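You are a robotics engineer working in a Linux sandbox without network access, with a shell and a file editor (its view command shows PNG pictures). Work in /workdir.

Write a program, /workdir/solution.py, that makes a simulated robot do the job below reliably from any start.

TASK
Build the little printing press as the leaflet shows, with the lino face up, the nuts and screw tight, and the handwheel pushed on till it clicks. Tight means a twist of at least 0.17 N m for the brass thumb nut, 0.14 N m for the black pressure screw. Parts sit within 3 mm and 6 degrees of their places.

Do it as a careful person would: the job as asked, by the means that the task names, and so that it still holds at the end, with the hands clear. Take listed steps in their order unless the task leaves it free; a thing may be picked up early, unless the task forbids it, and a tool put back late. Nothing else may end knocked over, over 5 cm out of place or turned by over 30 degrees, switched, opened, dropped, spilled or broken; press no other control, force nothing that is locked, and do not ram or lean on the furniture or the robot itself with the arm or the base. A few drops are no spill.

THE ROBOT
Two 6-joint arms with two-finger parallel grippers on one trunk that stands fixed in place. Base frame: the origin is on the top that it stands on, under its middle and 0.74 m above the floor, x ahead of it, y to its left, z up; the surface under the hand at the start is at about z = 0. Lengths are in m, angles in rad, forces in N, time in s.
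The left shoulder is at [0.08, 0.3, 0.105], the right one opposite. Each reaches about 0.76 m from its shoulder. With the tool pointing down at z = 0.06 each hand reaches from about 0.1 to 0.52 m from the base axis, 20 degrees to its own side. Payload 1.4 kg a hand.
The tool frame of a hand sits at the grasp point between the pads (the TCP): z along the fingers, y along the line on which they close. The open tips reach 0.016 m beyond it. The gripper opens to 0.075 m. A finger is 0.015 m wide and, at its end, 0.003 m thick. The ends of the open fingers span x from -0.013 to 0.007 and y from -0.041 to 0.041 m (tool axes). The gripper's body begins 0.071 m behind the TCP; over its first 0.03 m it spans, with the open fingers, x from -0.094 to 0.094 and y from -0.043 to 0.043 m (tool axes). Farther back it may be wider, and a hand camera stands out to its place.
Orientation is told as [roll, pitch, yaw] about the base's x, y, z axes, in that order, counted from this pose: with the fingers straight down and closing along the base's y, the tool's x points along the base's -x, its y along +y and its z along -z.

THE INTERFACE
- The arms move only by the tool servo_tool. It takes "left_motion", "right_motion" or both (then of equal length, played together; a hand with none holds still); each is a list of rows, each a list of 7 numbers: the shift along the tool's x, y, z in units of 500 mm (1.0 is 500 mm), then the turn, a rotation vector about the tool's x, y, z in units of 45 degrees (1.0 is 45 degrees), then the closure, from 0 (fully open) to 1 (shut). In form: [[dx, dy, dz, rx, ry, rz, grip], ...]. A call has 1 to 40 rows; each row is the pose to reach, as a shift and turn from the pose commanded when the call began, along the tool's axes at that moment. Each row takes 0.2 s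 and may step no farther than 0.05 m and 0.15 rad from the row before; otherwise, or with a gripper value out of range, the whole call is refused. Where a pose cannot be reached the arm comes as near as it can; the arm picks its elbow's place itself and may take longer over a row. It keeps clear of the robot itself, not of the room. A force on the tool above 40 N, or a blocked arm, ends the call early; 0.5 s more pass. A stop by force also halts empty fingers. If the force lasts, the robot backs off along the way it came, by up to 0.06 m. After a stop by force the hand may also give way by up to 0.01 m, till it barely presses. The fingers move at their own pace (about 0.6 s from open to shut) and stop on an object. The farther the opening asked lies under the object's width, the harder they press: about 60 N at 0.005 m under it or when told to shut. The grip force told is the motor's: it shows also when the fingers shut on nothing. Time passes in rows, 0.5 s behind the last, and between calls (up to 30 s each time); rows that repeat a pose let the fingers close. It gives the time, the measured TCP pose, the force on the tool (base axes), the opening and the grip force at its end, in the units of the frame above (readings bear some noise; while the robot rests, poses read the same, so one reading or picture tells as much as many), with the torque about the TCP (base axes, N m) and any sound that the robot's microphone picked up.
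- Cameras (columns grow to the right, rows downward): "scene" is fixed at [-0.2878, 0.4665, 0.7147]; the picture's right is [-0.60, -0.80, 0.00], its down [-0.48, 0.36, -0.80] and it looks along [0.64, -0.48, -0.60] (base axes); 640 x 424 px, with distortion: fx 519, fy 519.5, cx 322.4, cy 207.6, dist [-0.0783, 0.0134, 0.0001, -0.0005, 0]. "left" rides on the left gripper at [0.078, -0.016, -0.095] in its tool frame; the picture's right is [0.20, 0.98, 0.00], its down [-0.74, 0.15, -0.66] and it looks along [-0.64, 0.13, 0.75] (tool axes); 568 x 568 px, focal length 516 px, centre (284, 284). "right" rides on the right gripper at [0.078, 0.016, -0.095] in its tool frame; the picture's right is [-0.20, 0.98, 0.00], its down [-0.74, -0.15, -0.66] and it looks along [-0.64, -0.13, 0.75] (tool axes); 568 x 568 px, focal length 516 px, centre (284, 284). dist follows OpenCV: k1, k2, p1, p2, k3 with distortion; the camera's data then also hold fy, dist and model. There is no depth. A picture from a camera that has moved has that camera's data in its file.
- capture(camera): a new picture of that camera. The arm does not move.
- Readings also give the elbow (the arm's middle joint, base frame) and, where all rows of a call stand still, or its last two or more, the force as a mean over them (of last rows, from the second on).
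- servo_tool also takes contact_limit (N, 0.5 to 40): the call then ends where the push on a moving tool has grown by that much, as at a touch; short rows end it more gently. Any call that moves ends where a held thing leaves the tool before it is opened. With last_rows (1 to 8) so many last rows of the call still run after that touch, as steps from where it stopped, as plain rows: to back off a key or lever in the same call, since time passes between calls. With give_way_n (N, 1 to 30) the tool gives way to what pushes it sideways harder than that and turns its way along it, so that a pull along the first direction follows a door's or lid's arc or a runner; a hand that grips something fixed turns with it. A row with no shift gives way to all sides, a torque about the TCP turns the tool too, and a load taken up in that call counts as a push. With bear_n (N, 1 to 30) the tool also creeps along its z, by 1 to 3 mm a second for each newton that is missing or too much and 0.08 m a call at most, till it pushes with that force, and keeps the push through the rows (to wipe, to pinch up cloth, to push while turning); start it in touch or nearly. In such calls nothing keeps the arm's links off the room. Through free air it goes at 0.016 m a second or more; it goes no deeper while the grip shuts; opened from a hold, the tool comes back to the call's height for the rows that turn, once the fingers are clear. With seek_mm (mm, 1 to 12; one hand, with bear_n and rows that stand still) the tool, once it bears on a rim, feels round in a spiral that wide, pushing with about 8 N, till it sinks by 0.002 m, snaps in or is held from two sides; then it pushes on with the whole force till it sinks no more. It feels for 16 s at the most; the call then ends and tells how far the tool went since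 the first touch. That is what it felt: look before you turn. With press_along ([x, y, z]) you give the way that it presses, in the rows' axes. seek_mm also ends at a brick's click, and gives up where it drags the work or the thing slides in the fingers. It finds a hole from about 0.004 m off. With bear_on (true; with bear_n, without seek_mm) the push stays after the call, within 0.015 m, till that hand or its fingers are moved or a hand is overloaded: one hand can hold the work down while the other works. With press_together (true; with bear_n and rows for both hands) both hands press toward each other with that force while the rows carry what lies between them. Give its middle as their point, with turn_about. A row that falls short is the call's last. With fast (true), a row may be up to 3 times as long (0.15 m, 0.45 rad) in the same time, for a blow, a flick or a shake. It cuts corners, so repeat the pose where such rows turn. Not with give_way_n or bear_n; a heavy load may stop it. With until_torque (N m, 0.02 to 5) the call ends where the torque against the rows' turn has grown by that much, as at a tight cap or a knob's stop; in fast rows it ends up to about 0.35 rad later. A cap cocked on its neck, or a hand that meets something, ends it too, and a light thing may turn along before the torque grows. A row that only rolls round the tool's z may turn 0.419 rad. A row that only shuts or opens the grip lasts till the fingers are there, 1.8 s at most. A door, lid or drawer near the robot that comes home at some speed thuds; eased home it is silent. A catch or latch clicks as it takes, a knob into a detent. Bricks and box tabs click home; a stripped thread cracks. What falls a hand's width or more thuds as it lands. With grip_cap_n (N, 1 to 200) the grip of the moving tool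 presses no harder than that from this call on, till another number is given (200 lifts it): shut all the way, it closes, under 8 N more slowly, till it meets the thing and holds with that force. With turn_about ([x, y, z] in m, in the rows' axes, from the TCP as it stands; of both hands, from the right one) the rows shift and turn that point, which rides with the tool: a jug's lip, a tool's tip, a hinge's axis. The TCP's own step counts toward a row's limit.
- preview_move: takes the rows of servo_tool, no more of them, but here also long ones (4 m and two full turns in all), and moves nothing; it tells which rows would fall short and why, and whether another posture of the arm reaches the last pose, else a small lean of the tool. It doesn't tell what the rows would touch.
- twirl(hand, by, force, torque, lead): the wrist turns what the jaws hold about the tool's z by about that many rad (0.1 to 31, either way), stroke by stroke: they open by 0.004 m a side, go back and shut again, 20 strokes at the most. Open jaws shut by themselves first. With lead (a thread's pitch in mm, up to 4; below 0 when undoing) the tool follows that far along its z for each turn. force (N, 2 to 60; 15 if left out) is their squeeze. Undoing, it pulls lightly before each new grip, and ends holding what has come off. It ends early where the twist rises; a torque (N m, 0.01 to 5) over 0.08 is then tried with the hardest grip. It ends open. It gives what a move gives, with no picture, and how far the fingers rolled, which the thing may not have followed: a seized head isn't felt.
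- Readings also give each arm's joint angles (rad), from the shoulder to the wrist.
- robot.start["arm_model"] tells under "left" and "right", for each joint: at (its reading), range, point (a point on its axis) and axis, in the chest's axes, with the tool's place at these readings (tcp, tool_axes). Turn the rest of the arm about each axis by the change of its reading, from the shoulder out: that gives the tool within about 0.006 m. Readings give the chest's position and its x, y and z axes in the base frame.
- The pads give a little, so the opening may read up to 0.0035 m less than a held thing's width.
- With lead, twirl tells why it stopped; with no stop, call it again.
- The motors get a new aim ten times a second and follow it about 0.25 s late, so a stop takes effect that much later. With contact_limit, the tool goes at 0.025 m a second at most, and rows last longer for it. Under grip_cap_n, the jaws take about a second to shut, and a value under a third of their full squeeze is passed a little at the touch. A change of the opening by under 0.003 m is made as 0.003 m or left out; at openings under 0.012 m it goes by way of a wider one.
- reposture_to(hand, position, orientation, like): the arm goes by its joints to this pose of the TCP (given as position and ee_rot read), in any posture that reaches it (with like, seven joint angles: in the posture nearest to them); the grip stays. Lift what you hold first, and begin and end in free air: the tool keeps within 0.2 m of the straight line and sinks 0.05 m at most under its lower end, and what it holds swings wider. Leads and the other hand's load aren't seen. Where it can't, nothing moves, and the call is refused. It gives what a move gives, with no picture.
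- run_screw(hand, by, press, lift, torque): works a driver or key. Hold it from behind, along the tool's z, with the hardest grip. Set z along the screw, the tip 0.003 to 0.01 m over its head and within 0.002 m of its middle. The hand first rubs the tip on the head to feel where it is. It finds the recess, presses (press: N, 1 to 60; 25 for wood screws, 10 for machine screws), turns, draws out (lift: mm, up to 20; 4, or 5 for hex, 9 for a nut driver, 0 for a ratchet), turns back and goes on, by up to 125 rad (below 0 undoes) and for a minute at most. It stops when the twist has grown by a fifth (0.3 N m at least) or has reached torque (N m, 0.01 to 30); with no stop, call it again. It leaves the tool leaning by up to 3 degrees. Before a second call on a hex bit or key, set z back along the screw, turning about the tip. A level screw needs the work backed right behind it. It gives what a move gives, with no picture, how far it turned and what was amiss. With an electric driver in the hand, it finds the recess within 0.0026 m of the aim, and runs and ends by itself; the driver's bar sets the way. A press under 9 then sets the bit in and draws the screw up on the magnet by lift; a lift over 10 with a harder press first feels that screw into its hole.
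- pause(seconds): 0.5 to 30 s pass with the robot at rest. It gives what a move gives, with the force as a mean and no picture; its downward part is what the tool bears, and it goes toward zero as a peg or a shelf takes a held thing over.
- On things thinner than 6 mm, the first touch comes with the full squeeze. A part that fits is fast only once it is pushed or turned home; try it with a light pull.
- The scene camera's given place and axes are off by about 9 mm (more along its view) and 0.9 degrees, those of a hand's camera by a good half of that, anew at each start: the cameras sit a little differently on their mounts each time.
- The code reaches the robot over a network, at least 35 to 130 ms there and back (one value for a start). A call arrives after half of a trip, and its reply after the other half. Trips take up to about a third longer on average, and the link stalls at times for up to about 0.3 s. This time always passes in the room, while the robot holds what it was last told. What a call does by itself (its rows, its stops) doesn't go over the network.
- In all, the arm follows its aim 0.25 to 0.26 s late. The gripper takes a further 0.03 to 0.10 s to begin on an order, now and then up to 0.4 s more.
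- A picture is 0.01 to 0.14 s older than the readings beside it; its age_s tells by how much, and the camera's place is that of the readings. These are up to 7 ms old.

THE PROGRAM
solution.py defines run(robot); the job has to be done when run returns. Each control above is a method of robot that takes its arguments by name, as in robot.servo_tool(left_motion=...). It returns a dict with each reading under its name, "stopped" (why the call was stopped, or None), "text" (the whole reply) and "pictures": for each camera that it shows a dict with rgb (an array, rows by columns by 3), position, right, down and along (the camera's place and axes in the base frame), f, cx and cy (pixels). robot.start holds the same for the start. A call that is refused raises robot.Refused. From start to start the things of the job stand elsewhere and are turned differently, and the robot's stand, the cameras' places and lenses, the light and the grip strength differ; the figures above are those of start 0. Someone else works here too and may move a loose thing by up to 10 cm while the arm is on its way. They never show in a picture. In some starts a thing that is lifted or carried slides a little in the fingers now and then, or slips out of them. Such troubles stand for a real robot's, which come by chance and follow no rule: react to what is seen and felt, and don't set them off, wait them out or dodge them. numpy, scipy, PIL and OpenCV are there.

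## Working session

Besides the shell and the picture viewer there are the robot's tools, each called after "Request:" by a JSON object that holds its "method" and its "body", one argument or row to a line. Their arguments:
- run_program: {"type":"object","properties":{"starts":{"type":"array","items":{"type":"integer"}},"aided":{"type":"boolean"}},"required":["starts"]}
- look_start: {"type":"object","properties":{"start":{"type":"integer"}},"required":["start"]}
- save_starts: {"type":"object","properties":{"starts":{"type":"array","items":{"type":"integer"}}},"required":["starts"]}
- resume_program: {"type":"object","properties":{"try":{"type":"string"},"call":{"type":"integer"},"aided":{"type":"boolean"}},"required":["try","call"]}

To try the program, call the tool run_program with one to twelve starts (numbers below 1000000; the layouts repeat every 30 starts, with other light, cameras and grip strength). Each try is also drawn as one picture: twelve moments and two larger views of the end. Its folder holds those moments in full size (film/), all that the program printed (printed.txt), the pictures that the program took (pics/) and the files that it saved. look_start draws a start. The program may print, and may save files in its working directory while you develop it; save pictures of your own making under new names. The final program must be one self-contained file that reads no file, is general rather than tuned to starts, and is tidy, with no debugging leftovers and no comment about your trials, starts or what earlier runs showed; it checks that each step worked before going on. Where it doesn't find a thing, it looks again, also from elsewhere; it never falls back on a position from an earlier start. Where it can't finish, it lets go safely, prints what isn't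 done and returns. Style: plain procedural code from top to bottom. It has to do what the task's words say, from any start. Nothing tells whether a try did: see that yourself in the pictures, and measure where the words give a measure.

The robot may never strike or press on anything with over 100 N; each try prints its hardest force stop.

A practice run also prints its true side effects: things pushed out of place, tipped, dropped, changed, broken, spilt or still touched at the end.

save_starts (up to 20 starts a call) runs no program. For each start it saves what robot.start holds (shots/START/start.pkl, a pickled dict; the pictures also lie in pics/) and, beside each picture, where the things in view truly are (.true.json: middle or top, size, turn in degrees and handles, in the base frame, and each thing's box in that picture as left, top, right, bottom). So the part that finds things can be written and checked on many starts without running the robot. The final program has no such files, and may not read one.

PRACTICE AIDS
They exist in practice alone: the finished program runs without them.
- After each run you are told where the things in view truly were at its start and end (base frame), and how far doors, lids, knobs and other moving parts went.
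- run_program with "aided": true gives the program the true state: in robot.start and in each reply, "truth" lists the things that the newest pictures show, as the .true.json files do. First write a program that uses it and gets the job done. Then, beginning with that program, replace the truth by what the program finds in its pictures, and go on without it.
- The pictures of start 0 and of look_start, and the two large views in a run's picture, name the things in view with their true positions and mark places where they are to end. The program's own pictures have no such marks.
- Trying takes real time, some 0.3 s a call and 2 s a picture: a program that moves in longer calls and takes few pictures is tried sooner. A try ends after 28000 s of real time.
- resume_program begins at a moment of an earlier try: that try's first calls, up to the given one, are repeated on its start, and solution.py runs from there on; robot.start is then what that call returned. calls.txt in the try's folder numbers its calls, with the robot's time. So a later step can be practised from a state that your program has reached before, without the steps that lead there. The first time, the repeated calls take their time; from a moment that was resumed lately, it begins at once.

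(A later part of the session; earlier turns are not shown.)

```bash
cd /workdir; cat src/h_planning.py; sed -n 95,190p src/b_shapes.py
```

```text
# ---------------------------------------------------------------- choosing grasps
# The hand comes and goes straight from above, so a map of heights tells where it has room.

MAP_CORNER, MAP_SIZE = np.array([-0.2, -0.9]), np.array([1000, 1800])
HOVER = 0.045


def height_map(things):
    """The top of the highest thing over each square millimetre."""
    heights = np.zeros(MAP_SIZE, np.float32)
    for thing in things:
        for solid, planes in zip(thing.shape.solids, np.split(thing.shape.planes, thing.shape.first[1:])):
            corners = (apply(thing.pose, solid)[:, :2] - MAP_CORNER) / MM
            low, high = (np.clip(end, 0, MAP_SIZE).astype(int) for end in (corners.min(0), corners.max(0) + 2))
            patch = np.s_[low[0]:high[0], low[1]:high[1]]
            normals = planes[:, :3] @ thing.pose[:3, :3].T
            rise = np.where(np.abs(normals[:, 2]) < 1e-6, 1e-6, normals[:, 2])
            cells = np.moveaxis(np.mgrid[patch], 0, 2) * MM + MAP_CORNER
            levels = (normals @ thing.pose[:3, 3] - planes[:, 3] - cells @ normals[:, :2].T) / rise
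            top = levels[..., rise > 0].min(2)
            heights[patch] = np.maximum(heights[patch], top * (top > levels[..., rise < 0].max(2)))
    return heights


def widened(heights, radius):
    return cv2.dilate(heights, cv2.getStructuringElement(cv2.MORPH_ELLIPSE, (2 * radius + 1,) * 2))


def headroom(heights, points):
    """How far the lowest of some points is above the map."""
    cells = ((points[..., :2] - MAP_CORNER) / MM + 0.5).astype(int).clip(0, MAP_SIZE - 1)
    return (points[..., 2] - heights[cells[..., 0], cells[..., 1]]).min(-1)


def maps_around(part, tight, roomy, resting=False):
    """Maps of all but a part, widened by the room that the hand needs and by the room that it likes."""
    heights = height_map(obstacles(part))
    sink = headroom(heights, apply(part.pose, part.shape.hull_points)) if resting else 0
    heights += np.clip(sink, -0.006, 0.005) * (sink < 0.005)
    return widened(heights, tight), widened(heights, roomy)


def reach_costs(arm, tools, shifts):
    """The strain of the worst posture that the tools have at these shifts."""
    costs = np.zeros(tools.shape[:-2])
    for shift in shifts:
        open_ = np.isfinite(costs)
        joints = joints_for(arm, moved(shift) @ tools[open_])
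        costs[open_] = np.maximum(costs[open_], strain(arm, joints, 0.02 if arm.held else 0.06))
    return costs


def way_out(tool):
    """The steepest way up along the faces that the fingers close on."""
    return unit(Z - tool[2, 1] * tool[:3, 1])


def grasp_costs(arm, kind, grasps, pose, maps, shifts, drop=0, releasing=False):
    """For each twin and grasp on a part at a pose: a cost, and how far above the pose the hand has to stop."""
    tools = (pose @ kind.twins)[:, None] @ grasps.poses
    slants, stops = np.abs(tools[..., :3, 1] @ unit(shifts[0])), np.zeros(tools.shape[:2])
    costs = np.where((tools[..., 2, 2] < 0.2) & (slants < (0.2 if releasing else 0.6)), 0.4 * (1 + tools[..., 2, 2]) + 2 * slants, np.inf)
    costs[np.isfinite(costs)] += reach_costs(arm, tools[np.isfinite(costs)], shifts)
    for failure in world.failures:
        costs += 2 * np.exp(-np.sum(((tools - failure) / [0.7, 0.7, 0.7, 0.03]) ** 2, axis=(2, 3)))
    for t, g in zip(*np.nonzero(np.isfinite(costs))):
        opening = min(grasps.widths[g] + 7, 75) if releasing else grasps.openings[g]
        points = apply(tools[t, g].astype(np.float32), hand_points(arm.side, int(grasps.widths[g]), int(opening)))
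        if slants[t, g] > 0.1:
            points = np.vstack([points, points + 0.02 * way_out(tools[t, g])])
        stops[t, g] = max(0, MM - headroom(maps[0], points))
        squeeze = np.clip(2 * MM - stops[t, g] - headroom(maps[1], points), 0, 0.008)
        costs[t, g] += np.inf if stops[t, g] > drop else 80 * stops[t, g] + 150 * squeeze
    return costs, stops


def grasps_of(kind):
    """The grasps on a kind in which the pads have enough to hold and the rest of the hand keeps off."""
    if kind.grasps is None:
        pad = box(np.arange(-12, 6.5), [0], np.arange(-8, 16)) * MM
        pad = pad[depth(fingers_shape(0), pad + MM * Y) < 0]
        rows = []
        for closing, width, middles in kind.grips:
            for middle, turn, reach, sign in itertools.product(middles, np.arange(0, 360, 7.5), (13, 9, 2), (1, -1)[:2 - kind.round]):
                ahead = rigid(closing * np.radians(turn))[:3, :3] @ np.roll(closing, 1)
                pose = from_axes(np.cross(sign * closing, ahead), sign * closing, ahead, np.multiply(middle, MM)) @ moved((MM, 0, -reach * MM))
                area = min((depth(kind.shape, apply(pose, pad + side * (width / 2 - 1) * MM * Y)) < 0).sum() for side in (1, -1))
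                lever = length(np.multiply(middle, MM) - kind.shape.centre)
                if area > 24 and gap(hand_shape(1, width + 7), pose, kind.shape, HERE) > 1.5 * MM:
                    cost = 40 / area + 100 * lever * (1 + kind.weight) / np.sqrt(area) + 0.3 * (reach > 9) + 0.6 * (width < 12)
                    rows.append((pose, width, min(75, width + 12), cost))
        kind.grasps = Record(**dict(zip(("poses", "widths", "openings", "costs"), map(np.array, zip(*rows)))))
    return kind.grasps


def fitted(name):
    return next((part for part in world.parts if part.state == "fitted" and part.kind.name == name), None)


def base_of(step):
    return fitted(step.base) or world.frame


def base_pose(step):
    """The frame's pose as the part that a step builds on has it."""
    base = base_of(step)
    return base.pose if base is world.frame else base.pose @ invert(base.step.seat)


def way_of(step):
    return world.frame.pose[:3, :3] @ step.way


def seat_costs(arm, part, grasps, step):
    """For each twin and grasp: the cost of setting a part in, and how far above its seat it is let go. A held one gets some slack."""
    shifts, slack = [way_of(step) * (step.gates[0] + 0.005), np.zeros(3)], bool(arm.held)
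    maps = [heights + (step.room - 2) * (1 - 0.3 * slack) * MM for heights in maps_around(part, step.room - slack, 2 * step.room)]
    costs, stops = grasp_costs(arm, part.kind, grasps, base_pose(step) @ step.entry, maps, shifts, step.drop + 2 * MM * slack, True)
    return np.where(arm.side * step.way[1] < 0, np.inf, costs), stops


def free_spots(part, count):
    """Places on the board with room round them, spread over what the arms reach."""
    taken = height_map(obstacles(part)) > BOARD_TOP + 0.004
    room = cv2.distanceTransform((~taken).astype(np.uint8), cv2.DIST_L2, 3) * MM
    inset = part.shape.radius / MM
    spots = apply(world.fixtures[1].pose, box(np.arange(inset - 165, 100, 10), np.arange(-300, 301, 10), [0]) * MM)
    cells = ((spots[:, :2] - MAP_CORNER) / MM).astype(int)
    space = np.minimum(room[cells[:, 0], cells[:, 1]] - part.shape.radius, length(spots[:, :2] - middle_of(world.frame)[:2]) - 0.11)
    chosen = []
    for aim in np.linspace(-0.15, 0.2, count):
        worth = space.clip(None, 0.04) - 0.15 * length(spots[:, :2] - (0.25, aim)) - (space < 0.012)
        chosen.append(spots[worth.argmax()])
    return np.unique(chosen, axis=0)


def table_costs(arm, kind, grasps, poses):
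    """For each pose on the open table and each grasp: a rough cost of the best twin."""
    costs = np.full((len(poses), len(kind.twins), len(grasps.poses)), np.inf)
    corners = np.array([hand_shape(arm.side, int(opening)).corners for opening in grasps.openings])
    for k, pose in enumerate(poses):
        tools = (pose @ kind.twins)[:, None] @ grasps.poses
        lowest = np.einsum("tgd,gnd->tgn", tools[..., 2, :3], corners).min(2) + tools[..., 2, 3]
        fine = (tools[..., 2, 2] < -0.2) & (np.abs(tools[..., 2, 1]) < 0.2) & (lowest > BOARD_TOP + 0.5 * MM)
        costs[k][fine] = reach_costs(arm, tools[fine], [HOVER * Z, 0 * Z]) + 0.8 * (1 + tools[fine][:, 2, 2])
    return costs.min(1)


def table_poses(part):
    """Steady poses in which a part can be put down."""
    kind = part.kind
    ups = {"screw": [X], "nut": [Z, -Z, X]}.get(kind.name, kind.ups)
    return np.array([moved(spot) @ pose for spot in free_spots(part, 3) for pose in rest_poses(kind, ups, 30)])


def shifted_poses(part):
    """Poses on free spots of the board in which a part lies the same way up as now."""
    level = resting(part.shape, part.pose[2, :3])
    return np.array([moved(spot) @ turn @ level for spot in free_spots(part, 5) for turn in spin(2, np.arange(12) * PI / 6)])


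def regrasp_costs(part, picks, seats, toll):
    """Poses to put a part down in, and for each of them, each arm and each grasp the cost of going on that way."""
    kind, grasps = part.kind, grasps_of(part.kind)
    poses, maps = table_poses(part), maps_around(part, 2, 8)
    table = np.stack([table_costs(arm, kind, grasps, poses) for arm in world.arms], axis=1)
    checked = set()
    while True:
        onward = seats
        for _ in range(4):
            values = (table + grasps.costs + onward).min((1, 2)) + toll
            through = table + values[:, None, None]
            onward = np.minimum(seats, through.min(0))
        first = (through + picks).min((1, 2)).argmin()
        second = (through + table[first] + grasps.costs).min((1, 2)).argmin()
        if {first, second} <= checked or len(checked) > 24:
            return poses, through
        for k in {first, second} - checked:
            checked.add(k)
            table[k] = [grasp_costs(arm, kind, grasps, poses[k], maps, [HOVER * Z, 0 * Z], MM)[0].min(0) for arm in world.arms]


def plan(part, step, toll):
    """The arm and grasp to take a part with, and the poses to put it down in, best first, if it cannot go straight in.

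    toll is the cost of putting it down and taking it anew. Where no grasp leads on, the part is only moved into the open."""
    kind, grasps = part.kind, grasps_of(part.kind)
    maps = maps_around(part, 2, 8, True)
    picks, stops = np.swapaxes([grasp_costs(arm, kind, grasps, part.pose, maps, [HOVER * Z, 0 * Z], 8 * MM) for arm in world.arms], 0, 1)
    picks += grasps.costs + 400 * stops
    deep = np.where(stops > 3 * MM, np.inf, picks)
    onward = seats = np.array([seat_costs(arm, part, grasps, step)[0].min(0) for arm in world.arms])
    if not (deep.min(1) + seats).min() < (seats + grasps.costs).min() + toll + 1:
        poses, through = regrasp_costs(part, deep.min(1), seats, toll)
        onward = np.minimum(seats, through.min(0))
    totals = deep + onward[:, None]
    stuck = not np.isfinite(totals.min())
    if not np.isfinite(picks.min()):
        doubt(part)
        raise Trouble("there is no way to take the %s" % kind.name)
    a, t, g = np.unravel_index((picks if stuck else totals).argmin(), totals.shape)
    pose = invert(part.pose) @ moved(stops[a, t, g] * Z) @ part.pose @ kind.twins[t] @ grasps.poses[g]
    grasp = Record(pose=pose, width=grasps.widths[g], opening=grasps.openings[g], cost=totals.min())
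    if stuck:
        return world.arms[a], grasp, list(world.chance.permutation(shifted_poses(part)))
    if onward[a, g] == seats[a, g]:
        return world.arms[a], grasp, []
    return world.arms[a], grasp, [poses[k] for k in np.argsort(through[:, a, g])[:12] if np.isfinite(through[k, a, g])]


def along(axis, places, start=(0, 0, 0)):
    return [np.add(start, place * axis) for place in places]


def make_kind(name, shape, tint, ups, grips, axis=Z, folds=2, weight=0.5):
    """ups: the ways up that it can rest. grips: (closing axis, width, middles). It looks the same folds times round axis."""
    return Record(name=name, shape=shape, tint=tint, ups=ups, grips=grips, axis=axis, round=folds > 2, weight=weight, grasps=None,
                  twins=np.array([rigid(axis * 2 * PI * k / folds) for k in range(folds)]))


def make_kinds():
    kinds = [
        make_kind("bed", bed_shape(), "steel", [Z], [(Y, 58, along(X, (0, 25, 40, 46, 52, 60), 7 * Z))], weight=3),
        make_kind("bridge", bridge_shape(), "green", [Z, -Z], [(X, 52, box([0], (0, 12, 24), (5, 9)))], weight=2),
        make_kind("steel roller", steel_roller_shape(), "steel", [Z], [(X, 28, along(Y, range(-24, 25, 6)))], Y, 24, 5),
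        make_kind("rubber roller", rubber_roller_shape(), "black", [Z], [(X, 28, along(Y, (-16, -8, 0, 8, 16)))], Y, 24, 2),
        make_kind("yoke", yoke_shape(), "steel", [Z], [(X, 28, along(Y, (0, 10, 20), 6 * Z))], weight=2),
        make_kind("handwheel", wheel_shape(), "red", [Z, Y, -Y],
                  [(X, 56, [(0, -7, 0)]), (Y, 14, [(0, -7, 20)]), (-Y, 14, [(0, -7, 20)])], Y, 24),
        make_kind("lino", lino_shape(), "print", [Z],
                  [(Y, 44, box((0, 10, 17, 22), [0], (9, 12, 15))), (X, 54, box([0], (0, 10), (9, 12)))], weight=0.2),
        make_kind("screw", screw_shape(), "black", [X, Z, -Z],
                  [(X, 30, along(Z, (40, 44))), (X, 8, along(Z, (18, 26))), (Z, 15, [(0, 12, 41)]), (-Z, 15, [(0, 12, 41)])], Z, 24),
        make_kind("bearing", bearing_shape(), "bronze", [Z, Y, X],
                  [(Y, 18, box((0, 7), [0], (8, 19, 29))), (X, 28, along(Z, (12, 20, 28)))]),
        make_kind("block", block_shape(), "black", [Z, Y, X, -Z], [(Y, 18, box((0, 6), [0], (9, 12))), (X, 28, along(Z, (9, 12)))]),
        make_kind("nut", nut_shape(), "brass", [Z, -Z, X, unit(X + Z)],
                  [(X, 22, along(Z, (8, 11))), (Z, 14, [(0, 0, 7)]), (-Z, 14, [(0, 0, 7)])], Z, 24, 0.2)]
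    kinds = {kind.name: kind for kind in kinds}
    kinds["rubber roller"].twins = np.vstack([kinds["rubber roller"].twins, rigid(PI * Z) @ kinds["rubber roller"].twins])
    return kinds


def make_step(name, place, gates, rim, guided, drop, base=None, way=Z, narrow=X + Y, entry=HERE, twist=0, room=2):
    """A step of the leaflet: a part's place in the frame, or on a base that is another part. The hand leaves it at entry.

    Heights are in mm out along way from there. The part is lined up at the gates. At the rim it meets a fit that is close
    along the narrow axes. From guided on it gets there alone, and the hand should bring it to within drop.
    A threaded part has to take twist N m. The hand keeps room mm from the press."""
    seat = moved(np.multiply(place, MM))
    return Record(name=name, seat=seat, entry=seat @ entry, direct=entry is HERE, gates=np.multiply(gates, MM), rim=rim * MM,
                  guided=guided * MM, drop=drop * MM, base=base, way=way, narrow=narrow, twist=twist, room=room)


STEPS = [
    *(make_step("bearing", (0, y, 21.6), (130, 103), 98, 75, 50) for y in (41, -41)),
    make_step("steel roller", (0, 0, 36.2), (130,), 0, 70, 55),
    make_step("bed", (-0.7, 0, 50.3), (102, 16), 12.5, 9, 7, narrow=Y),
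    make_step("lino", (-0.7, 0, 55), (76, 9), 5, 3, 0, "bed", narrow=Y, entry=rigid(0.127 * Y, (-0.021, 0, 0.0035))),
    make_step("rubber roller", (0, 0, 82), (83, 56), 49, 35, 25),
    *(make_step("block", (0, y, 92), (60, 33), 26, 21, 18) for y in (41, -41)),
    make_step("yoke", (0, 0, 108), (44, 17), 14, 11, 9),
    make_step("bridge", (0, 0, 122), (36, 27), 24, 12, 5),
    *(make_step("nut", stud + 131.9 * Z, (21, 11), 7.9, 4.4, 2, entry=moved(6.4 * MM * Z), twist=0.17) for stud in STUDS),
    make_step("screw", (0, 0, 117.9), (28, 13), 10, 5.5, 2, "bridge", entry=moved(8 * MM * Z), twist=0.14),
    make_step("handwheel", (0, -66, 36.2), (28, 15), 11, 6.5, 0, way=-Y, narrow=X + Z, room=10)]


# ---------------------------------------------------------------- the hand, in the tool's axes

def finger_solids(opening):
    cuts = [((-4.5, 6.4), (0, 2.7), 16), ((-13.5, 6.8), (0, 4.1), 6), ((-27.4, 7.8), (0, 6.6), -12.6),
            ((-42, 8.8), (0.9, 13.5), -32), ((-66, 13), (0.5, 19), -52)]
    solids = [stack(a, b) for a, b in zip(cuts, cuts[1:])] + [box((-93, 14), (0, 22), (-66, -52))]
    return mirrored([solid + Y * opening / 2 for solid in solids], Y)


@functools.cache
def fingers_shape(opening):
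    return make_shape({"black": finger_solids(opening)}, step=1.5)


@functools.cache
def hand_shape(side, opening):
    """The whole hand at an opening in whole mm. side is 1 for the left one and -1 for the right."""
    camera = np.array([87, -18 * side, -105])
    body = [box((-94, 8), both(44), (-84, -66)), box((-94, -70), both(18), (-110, -84)),
            lathe([(32, -84), (32, -196)], origin=(-44, 0, 0), sides=12),
            np.vstack([box(both(5), both(5), both(5)) + end for end in (camera, (-20, 0, -114))]),
            lathe([(12, -19), (20, -8), (20, 8), (12, 19)], origin=camera, sides=8)]
    return make_shape({"black": finger_solids(opening) + body}, step=4)


@functools.cache
def hand_points(side, width, opening):
    """Points all over a hand whose fingers move between two openings. Away from the tips it is less sure, and drawn wider."""
    shapes = [hand_shape(side, opening)] + [fingers_shape(size) for size in (width, (width + opening) // 2)]
    skins = [skin_samples(solid, ConvexHull(solid), 3.5 * MM)[:, :3] for solid in shapes[0].solids]
    points = np.vstack([shapes[0].hull_points] + skins)
    closing = np.vstack([shape.hull_points for shape in shapes[1:]])
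    points = np.vstack([points[depth(shapes[0], points) > -MM], closing[closing[:, 2] > -0.01], closing[::3]])
    points[:, :2] *= 1 + np.clip(-1.5 * points[:, 2:], 0, 0.05)
    return points.astype(np.float32)
```

```bash
cd /workdir; cat dev/st.py; cat dev/fh.py; cat dev/hist.py; grep -h " seat bed\| seat lino" runs/032_start10[04]/log.txt | cut -c1-150; sed -n 1,60p src/c_with_search.py
```

```text
# offline: load the program with a saved state.  from st import *; v=state_at(dir,n)
import sys,os; sys.path.insert(0,'/workdir/dev')
from dv import *
import glob as _g
_src=''.join(open(f).read() for f in sorted(_g.glob('/workdir/src/*.py')))
open('/tmp/built.py','w').write(_src);exec(compile(_src,'/tmp/built.py','exec'),globals())
def rundir(d): return d if '/' in d else _g.glob('/workdir/runs/%s'%d.replace(':','_start'))[0]
def load_state(d):
    world.kinds,world.chance=getattr(world,'kinds',None) or make_kinds(),np.random.default_rng(0)
    if not hasattr(world,'_sh'): world._sh=frame_shape(),board_shape(),surroundings_shape()
    world.fixtures=[make_thing(s,d['frame']) for s in world._sh];world.frame=world.fixtures[0]
    world.unseen,world.margin,world.failures,world.looker=d['unseen'],d['margin'],d['failures'],None;world.mistakes=[]
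    world.parts=[Record(**p|dict(kind=world.kinds[p['kind']],shape=world.kinds[p['kind']].shape)) for p in d['parts']]
    world.arms=[Record(**a|dict(held=None if a['held'] is None else world.parts[a['held']])) for a in d['arms']]
    map_ground()
def state_at(run,n):
    r=rundir(run);d=pickle.load(open(f'{r}/v/{n:04d}.pkl','rb'));load_state(d);arm=[a for a in world.arms if a.name==d['arm']][0]
    rgb=cv2.imread(f'{r}/v/{n:04d}.png')[...,::-1]
    v=add_screens(make_view(dict(rgb=rgb,f=arm.sample.f,cx=arm.sample.centre[0]+.5,cy=arm.sample.centre[1]+.5),camera_at(arm,arm.joints)),arm,arm.joints)
    v.arm,v.joints,v.white,v.truth,v.n=arm,arm.joints,d['white'],d['truth'],n;return v
def mm(T): return np.r_[twist(T)[:3]*1000,np.degrees(twist(T)[3:])].round(1)
def rel(p): return mm(invert(world.frame.pose)@p)
_ls=load_state
def load_state(d):
    _ls(d)
    for arm in world.arms:
        if not hasattr(arm,'rest'):
            arm.bars=np.zeros((0,6));arm.rest=solve(arm,moved((0.24,0.41*arm.side,0.2))@rigid(0.55*arm.side*Z)@rigid(-0.3*Y)@TOOL_DOWN);arm.neighbour=balls(arm,arm.rest)[:7]*(1-2*Y)
# all candidates of fit_held on saved own views
from ds import *
def cands(view):
    part,fits=view.arm.held,[];tool=view.pose@invert(view.arm.eye);known=tool@invert(part.grasp)
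    strays=world.chance.normal(size=(40,6))*IN_HAND*np.repeat([MM,PI/180],3);poses=np.array([tool@untwist(s)@invert(part.grasp) for s in strays])
    for part.pose in [known]+[p for _,p in slide(view,part.shape,poses,4,1)[:3]]:
        adjust([part],[(view,part)],[hand_tie(view,part)],scenery(),np.geomspace(5,1,8))
        sc=fit_score(view,part,scenery())[0];part.pose=nearest_twin(part.kind,part.pose,known)
        fits.append((sc,length(apply(part.pose,part.shape.cloud)-apply(known,part.shape.cloud)).max()*1000,np.degrees(length(twist(invert(known)@part.pose)[3:]))))
        if sc>0.85: break
    return fits
N=0
for run,n,k,l in lines(sys.argv[1].split(','),'(measure|held)'):
    try: v=state_at(run,n)
    except Exception: continue
    if not v.arm.held: continue
    N+=1;f=cands(v);best=max(f);new=max(f,key=lambda c:c[0]-0.03*c[1])
    if best[1]>3 or best is not new: print(run,n,l.split()[1],v.arm.held.kind.name,' '.join('%.2f/%.1f/%.0f%s%s'%(*c,'o'*(c is best),'n'*(c is new)) for c in f),flush=True)
print(N)
# python hist.py RUN:START name : where a thing truly was over the run (changes only)
import sys,glob,pickle,numpy as np
r,st=sys.argv[1].split(':');d=glob.glob('/workdir/runs/%s_start%s'%(r,st))[0]
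C=pickle.load(open(d+'/calls.pkl','rb'));last=[]
for n,(name,kw,res) in enumerate(C,1):
    for t in res.get('truth') or []:
        if sys.argv[2] in t['name']:
            c=np.array(t['centre'])*1000
            if not any(np.linalg.norm(c-l)<float(sys.argv[3]) for l in last[-2:]): print(n,t['name'],c.round(1),{k:v for k,v in t.items() if k in('size','turn','yaw','tilt')});last.append(c)
223 seat bed True 0.71/0.66/0.81 [ 0.3  0.  50.2 -0.5  0.1 -0.3] 
263 seat lino True 0.68/0.82/0.82 [-20.4  -0.9  59.4   0.3   7.3  -0.8] [0.3 0.1 0.7]
276 seat lino True 0.36/0.43/0.98 [-0.1 -0.2 55.7  0.4  0.2 -0.7] [-0.7  0.1  0.7]
280 seat bed True 0.77/0.52/0.90 [ 0.6  0.2 50.2 -0.5 -0.1 -0.5] 
228 seat bed True 0.69/0.49/0.88 [ 0.   0.1 50.7  0.1 -0.  -0.1] 
262 seat lino True 0.86/0.70/0.54 [-18.   -0.3  60.2   0.8   8.8   0.1] [5.4 0.1 0.7]
279 seat lino True 0.81/1.00/0.94 [ 5.2  0.3 56.  -0.3  0.   0.1] [5.2 0.6 0.9]
280 seat bed True 0.66/0.55/0.97 [-0.4  0.2 50.9 -0.3  0.5  0.1] 
1085 seat bed False 0.44/0.53/0.77 [ 3.9  0.1 50.4 -0.4  0.5  0.1] 
1104 seat bed False 0.63/0.55/0.50 [ 2.9  0.1 50.6  0.6  0.3  0.5] 
1119 seat bed True 0.79/0.61/0.81 [-0.1 -0.1 50.6 -0.   0.2  0.3] 

# ---------------------------------------------------------------- searching pictures

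TINTS = ["green", "bronze", "brass", "black", "red", "steel", "wood", "print"]
BORDER = 100


def ramp(values, none, full):
    return np.clip((values - none) / (full - none), 0, 1)


def tint_fits(view, colours):
    """For each tint, how well the colours fit it."""
    red, light, blue = np.moveaxis(np.log((colours + 3) / (view.white + 3)), -1, 0)
    warm, yellow = red - light, light - blue
    plain = ramp(np.abs(warm - 0.03) + np.abs(yellow) + 0.06 * np.minimum(light, 0), 0.22, 0.1)
    return [ramp(warm, -0.08, -0.2), ramp(yellow, 0.3, 0.55) * ramp(yellow - warm, 0.05, 0.25),
            ramp(yellow, 0.3, 0.5) * ramp(yellow - 1.6 * warm, -0.05, 0.2), plain * ramp(light, -0.25, -0.6),
            ramp(warm - yellow, 0.15, 0.45), plain * ramp(light, -1.3, -0.7), ramp(warm, 0.12, 0.25) * ramp(yellow, 0.1, 0.25),
            ramp(warm, 0.015, 0.05) * ramp(yellow, 0.2, 0.11)]


def tint_score(view, thing, things):
    """How well the picture bears out a thing's colours."""
    shape = thing.shape
    index = facing_skin(shape, apply(invert(thing.pose), view.pose[:3, 3]))
    index = index[in_sight(view, thing, shape.skin[index, :3], screens_of(view, things))]
    if len(index) < 4:
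        return 0
    pixels = project(view, apply(invert(view.pose) @ thing.pose, shape.skin[index, :3]))
    fits = tint_fits(view, look_up(cv2.blur(view.rgb, (3, 3)), pixels)[:, 0])
    return np.mean([fits[TINTS.index(tint)][k] for k, tint in enumerate(shape.tint[index])])


def edge_maps(view, size):
    """For eight directions, how clearly an edge runs by each pixel."""
    small = cv2.resize(view.image, size, interpolation=cv2.INTER_AREA)
    right, down = cv2.Sobel(small, -1, 1, 0) / 8, cv2.Sobel(small, -1, 0, 1) / 8
    cosine, sine = (right ** 2 - down ** 2).sum(2), (2 * right * down).sum(2)
    power = np.hypot(cosine, sine) + 1e-6
    crest = np.maximum(np.sqrt(power) - 0.8 * cv2.blur(np.sqrt(power), (7, 7)), 0) ** 2
    fits = [np.maximum(0, (cosine * np.cos(turn) + sine * np.sin(turn)) / power) ** 2 for turn in np.arange(8) * PI / 4]
    return [cv2.GaussianBlur(cv2.dilate(fit * crest / (crest + 0.25), np.ones((3, 3))), (0, 0), 0.8) for fit in fits]


def feature_maps(view, shrink):
    """Edge and tint maps at a reduced size, with a neutral value on the fingers and round the picture."""
    if shrink not in view.maps:
        size = tuple(view.size // shrink)
        maps = np.array(edge_maps(view, size) + tint_fits(view, cv2.resize(view.rgb, size, interpolation=cv2.INTER_AREA)), np.float32)
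        covered = np.zeros(size[::-1], np.uint8)
        for shape, pose, _ in view.screens[:1]:
            for solid in shape.solids:
                cv2.fillConvexPoly(covered, cv2.convexHull((project(view, apply(pose, solid)) / shrink).astype(np.int32)), 1)
        maps[:, cv2.dilate(covered, np.ones((3, 3))) > 0] = 0.3
        view.maps[shrink] = np.pad(maps, ((0, 0), (BORDER, BORDER), (BORDER, BORDER)), constant_values=0.3)
    return view.maps[shrink]


def features(shape, eye):
```

```bash
cd /workdir; sed -n 60,142p src/c_with_search.py; sed -n 1,94p src/b_shapes.py
```

```text
def features(shape, eye):
    """A sample of the edges and skin that show from about this eye: points, edge directions and tint channels."""
    way = eye - shape.centre
    key = (*np.round(unit(way) * 8), length(way) < 4 * shape.radius)
    if key not in shape.outlines:
        chance = np.random.default_rng(0)
        edges, skin = outline(shape, eye), facing_skin(shape, eye)
        edges, skin = edges[np.resize(chance.permutation(len(edges)), 72)], np.resize(chance.permutation(skin), 24)
        shape.outlines[key] = (np.vstack([edges[:, :3], shape.skin[skin, :3]]), edges[:, 3:6],
                               [8 + TINTS.index(tint) for tint in shape.tint[skin]])
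    return shape.outlines[key]


def slide(view, shape, poses, reach, coarsest=3):
    """Shifts each pose by up to reach pixels to where it fits the picture best. Gives (score, pose), best first."""
    relative = invert(view.pose) @ poses
    middles = apply_all(relative, shape.centre[None])[:, 0]
    shrink = 2 ** int(np.clip(np.log2(shape.radius * view.f / length(middles[0]) / 13), 1, coarsest))
    points, directions, tints = map(np.array, zip(*[features(shape, invert(pose)[:3, 3]) for pose in relative]))
    pixels = project(view, apply_all(relative, points))
    along = project(view, apply_all(relative, points[:, :72] + 0.1 * MM * directions)) - pixels[:, :72]
    channels = np.hstack([np.round(np.arctan2(along[..., 1], along[..., 0]) * 8 / PI + 4).astype(int) % 8, tints])
    maps, reach = feature_maps(view, shrink), int(reach / shrink) + 1
    windows = np.lib.stride_tricks.sliding_window_view(maps, (2 * reach + 1,) * 2, axis=(1, 2))
    corners = (((pixels + 0.5) / shrink).astype(int) + BORDER - reach).clip(0, np.array(windows.shape[2:0:-1]) - 1)
    found = []
    for pose, middle, channel, corner in zip(relative, middles, channels, corners):
        scores = windows[channel, corner[:, 1], corner[:, 0]].mean(0)
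        shift = np.array(np.unravel_index(scores.argmax(), scores.shape))[::-1] - reach
        ray = np.append(middle[:2] / middle[2] + shift * shrink / view.f, 1)
        found.append((scores.max(), view.pose @ rigid(np.cross(unit(middle), unit(ray))) @ pose))
    return sorted(found, key=lambda entry: -entry[0])


def likely_shifts(view, things, screens, reach):
    """The three shifts of up to reach that best bring the edges of some things, taken together, onto the picture's."""
    seen = [edge_pixels(view, invert(view.pose) @ thing.pose, seen_edges(view, thing, screens)) for thing in things]
    points, _, normals = map(np.vstack, zip(*seen))
    if len(points) < 12:
        return []
    chosen = np.random.default_rng(0).permutation(len(points))[:250]
    points, normals = points[chosen], normals[chosen]
    across = np.linspace(-reach, reach, 2 * int(np.clip(reach * view.f / np.median(points[:, 2]) / 3, 2, 16)) + 1)
    shifts = box(across, across, np.linspace(-reach, reach, 9))
    maps = feature_maps(view, 2)
    cells = ((project(view, points + shifts[:, None]) + 0.5) / 2 + BORDER).astype(int).clip(0, maps.shape[1] - 1)
    channels = np.round(np.arctan2(normals[:, 1], normals[:, 0]) * 8 / PI).astype(int) % 8
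    scores = maps[channels, cells[..., 1], cells[..., 0]].mean(1) - 0.03 * (length(shifts) / reach) ** 2
    best = []
    for _ in range(3):
        best.append(shifts[scores.argmax()])
        scores[length(shifts - best[-1]) < reach / 3] = -1
    return [view.pose[:3, :3] @ shift for shift in best]


def resting(shape, up, height=0):
    """The pose of a shape that rests this way up, with its middle over the origin."""
    pose = rigid(unit(np.cross(up, Z) + 1e-6 * X) * angle_between(up, Z)) @ moved(-shape.centre)
    return moved((height - apply(pose, shape.corners)[:, 2].min()) * Z) @ pose


def rest_poses(kind, ups, step=10):
    """The different looking poses of a kind on a level top."""
    poses = []
    for up in ups:
        upright = abs(up @ kind.axis) > 0.99
        turns = np.arange(0, 360 / len(kind.twins) if upright else 360, 360 if upright and kind.round else step)
        poses += list(spin(2, np.radians(turns)) @ resting(kind.shape, up))
    return np.array(poses)


def search(view, kind, height, wanted):
    """Likely poses of a kind on a top at this height, at the places that are wanted. Gives (score, pose), best first."""
    found = []
    poses, eye = rest_poses(kind, kind.ups), view.pose[:3, 3]
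    fitting = feature_maps(view, 4)[8 + TINTS.index(kind.tint), BORDER:, BORDER:]
    for pixel in itertools.product(range(55, view.size[0], 92), range(55, 400, 92)):
        ray = view.pose[:3, :3] @ np.append((pixel - view.centre) / view.f, 1)
        place = eye + ray * (eye[2] - height - kind.shape.centre[2]) / max(-ray[2], 0.01)
        column, row = np.array(pixel) // 4
        if wanted(place) and (fitting[max(row - 14, 0):row + 14, max(column - 14, 0):column + 14] > 0.45).sum() > 8:
            found += slide(view, kind.shape, moved((*place[:2], height)) @ poses, 52)[:3]
    return sorted(found, key=lambda entry: -entry[0])

# ---------------------------------------------------------------- the press and its parts
# Every part is drawn as it sits in the press: x along the bed, y along the rollers, z up.

STUDS = [np.array([-18.5, 41, 0]), np.array([18.5, -41, 0])]


def frame_shape():
    post = np.vstack([stack(((10.6, 41.8), (35.2, 46.9), 11.7), ((11.6, 26), (35.2, 46.9), 121.9)),
                      box([10.6], (35.2, 46.9), [120])])
    legs = [box(xs, (18.9, 25.3), (11.7, 43.3)) for xs in ((20.2, 29.9), (69.5, 79))]
    guide = stack(((15, 26.2), (29.6, 35.2), 44.1), ((15, 26.2), (29.6, 35.2), 58.8), ((15, 26.2), (34, 35.2), 62.5))
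    studs = [lathe([(2.95, 121.9), (2.95, 145.3), (2, 146.2)], origin=stud, sides=16) for stud in STUDS]
    return make_shape({
        "green": [box(both(85), both(55.9), (1.3, 11.7))] + mirrored([post] + legs, X, Y)
        + mirrored([box(both(10.6), (35.2, 46.9), (11.7, 21.6))], Y),
        "steel": mirrored([box((16.9, 82.1), (18, 26.2), (43.3, 50))], X, Y) + studs,
        "bronze": mirrored([guide], X, Y)}, step=3)


def board_shape():
    """The parts board with its wooden rests, in the frame's axes."""
    rests = mirrored([box((-80, 40), (371, 380), (0, 15))], Y)
    rests += [wall + (91, 165, 0) for wall in mirrored([box((7, 11), both(11), (0, 23.3))], X) + mirrored([box(both(7), (7, 11), (0, 23.3))], Y)]
    rests += [box((48.5, 92), (y - 4, y + 4), (0, 9.5)) for y in (-167, -223)]
    for (x, half), y in itertools.product(((-30, 16), (-120, 11)), (-154, -236)):
        rests += [box((x - half, x + half), (y - 4, y + 4), (0, 10))]
        rests += [box((x + side * half, x + side * (half - 5.2)), (y - 4, y + 4), (10, 20.4)) for side in (-1, 1)]
    rests += [box((-82, -26), ys, (0, 11)) for ys in ((-305, -299.5), (-325, -319))]
    rests += [box(xs, (-319, -305), (0, 11)) for xs in ((-82, -77), (-31, -26))]
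    rests += [box((-40, 60), (276, 324), (0, 9.5)), box((-10, 50), (155, 175), (0, 9.5))]
    return make_shape({"grey": [box((-170, 130), both(380), (-6, 0))], "wood": rests}, step=5)


def surroundings_shape():
    """Room to keep out of, in the frame's axes: the leaflet, the wall and the goods beside the board."""
    return make_shape({"grey": [stack(((153, 400), (-200, 320), -6), ((275, 400), (-200, 320), 270)),
                                box((350, 400), both(800), (-6, 700)), box((220, 400), both(800), (-6, 30)),
                                box((-200, 50), (-800, -437), (-6, 40)), box((120, 400), (600, 800), (-6, 60))]}, step=15)


def bearing_shape():
    foot = stack((both(8.55), both(9), 0), (both(10.06), both(9), 2.5), (both(10.06), both(9), 9.1))
    prong = stack(((5.23, 10.06), both(9), 9.1), ((5.23, 10.06), both(9), 31), ((8, 10.06), both(9), 36))
    flange = stack(((10.06, 14), (7.7, 9), 2.5), ((10.06, 14), (6.25, 9), 5.5), ((10.06, 14), (6.25, 9), 36))
    return make_shape({"bronze": [foot] + mirrored([prong], X) + mirrored([flange], X, Y)}, step=1.5)


def block_shape():
    core = stack((both(8.3), both(4.9), 0), (both(10.06), both(6.25), 2.5), (both(10.06), both(6.25), 16))
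    cheek = stack((both(14), (7.7, 9), 5), (both(14), (6.25, 9), 8), (both(14), (6.25, 9), 16))
    return make_shape({"black": [core] + mirrored([cheek], Y)}, step=1.5)


def steel_roller_shape():
    return make_shape({"steel": [lathe([(13, -29), (14, -28), (14, 28), (13, 29)], Y),
                                 lathe([(4, -78), (5, -77), (5, 49), (4, 50)], Y, sides=20)]})


def rubber_roller_shape():
    return make_shape({"black": [lathe([(13.85, -34.5), (13.85, 34.5)], Y)], "steel": [lathe([(10, -47), (10, 47)], Y)]})


def bed_shape():
    rim = mirrored([box((27.8, 75), both(28.75), (5, 10))], X) + mirrored([box(both(27.8), (22.2, 28.75), (5, 10))], Y)
    return make_shape({"steel": [box(both(75), both(28.75), (0.3, 5))] + rim}, step=2.5)


def lino_shape():
    return make_shape({"wood": [box(both(27), both(21.8), (0.7, 10.5))], "print": [box(both(27), both(21.8), (10.5, 12.8))]})


def yoke_shape():
    return make_shape({"steel": [box(both(14), both(34), (0.2, 9.9))] + mirrored([box(both(8.9), (34, 47), (0.2, 9.9))], Y)})


def bridge_shape():
    holes = [((0, 0, 14), 3.6, Z)] + [(stud + z * Z, 3.2, way * Z) for stud in STUDS for z, way in ((9.9, 1), (0, -1))]
    return make_shape({"green": [box(both(26), both(53), (0, 9.9))], "brass": [lathe([(9.1, 9.9), (9.1, 14)], sides=24)]}, holes)


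def nut_shape():
    return make_shape({"brass": [lathe([(7.2, 3), (10.95, 4), (10.95, 13.15), (10.2, 14)]), lathe([(7.2, 0), (7.2, 3)], sides=24)]},
                      [((0, 0, 14), 2.7, Z), ((0, 0, 0), 2.7, -Z)], step=1.5)


def screw_shape():
    return make_shape({"black": [lathe([(4, 34), (14.75, 35.8), (14.75, 46.5), (8, 48)])],
                       "steel": [lathe([(2.6, 0), (3.9, 1.6), (3.9, 34)], sides=20)]}, step=1.5, rough=0.7)


def wheel_shape():
    disc = lathe([(26, 0), (28, -2), (28, -12), (26, -14)], Y, sides=40)
    return make_shape({"red": [disc]}, [((0, 0, 0), 4.9, Y), ((0, -14, 0), 20.4, -Y), ((0, -14, 0), 9.1, -Y)], rough=0.7)
```

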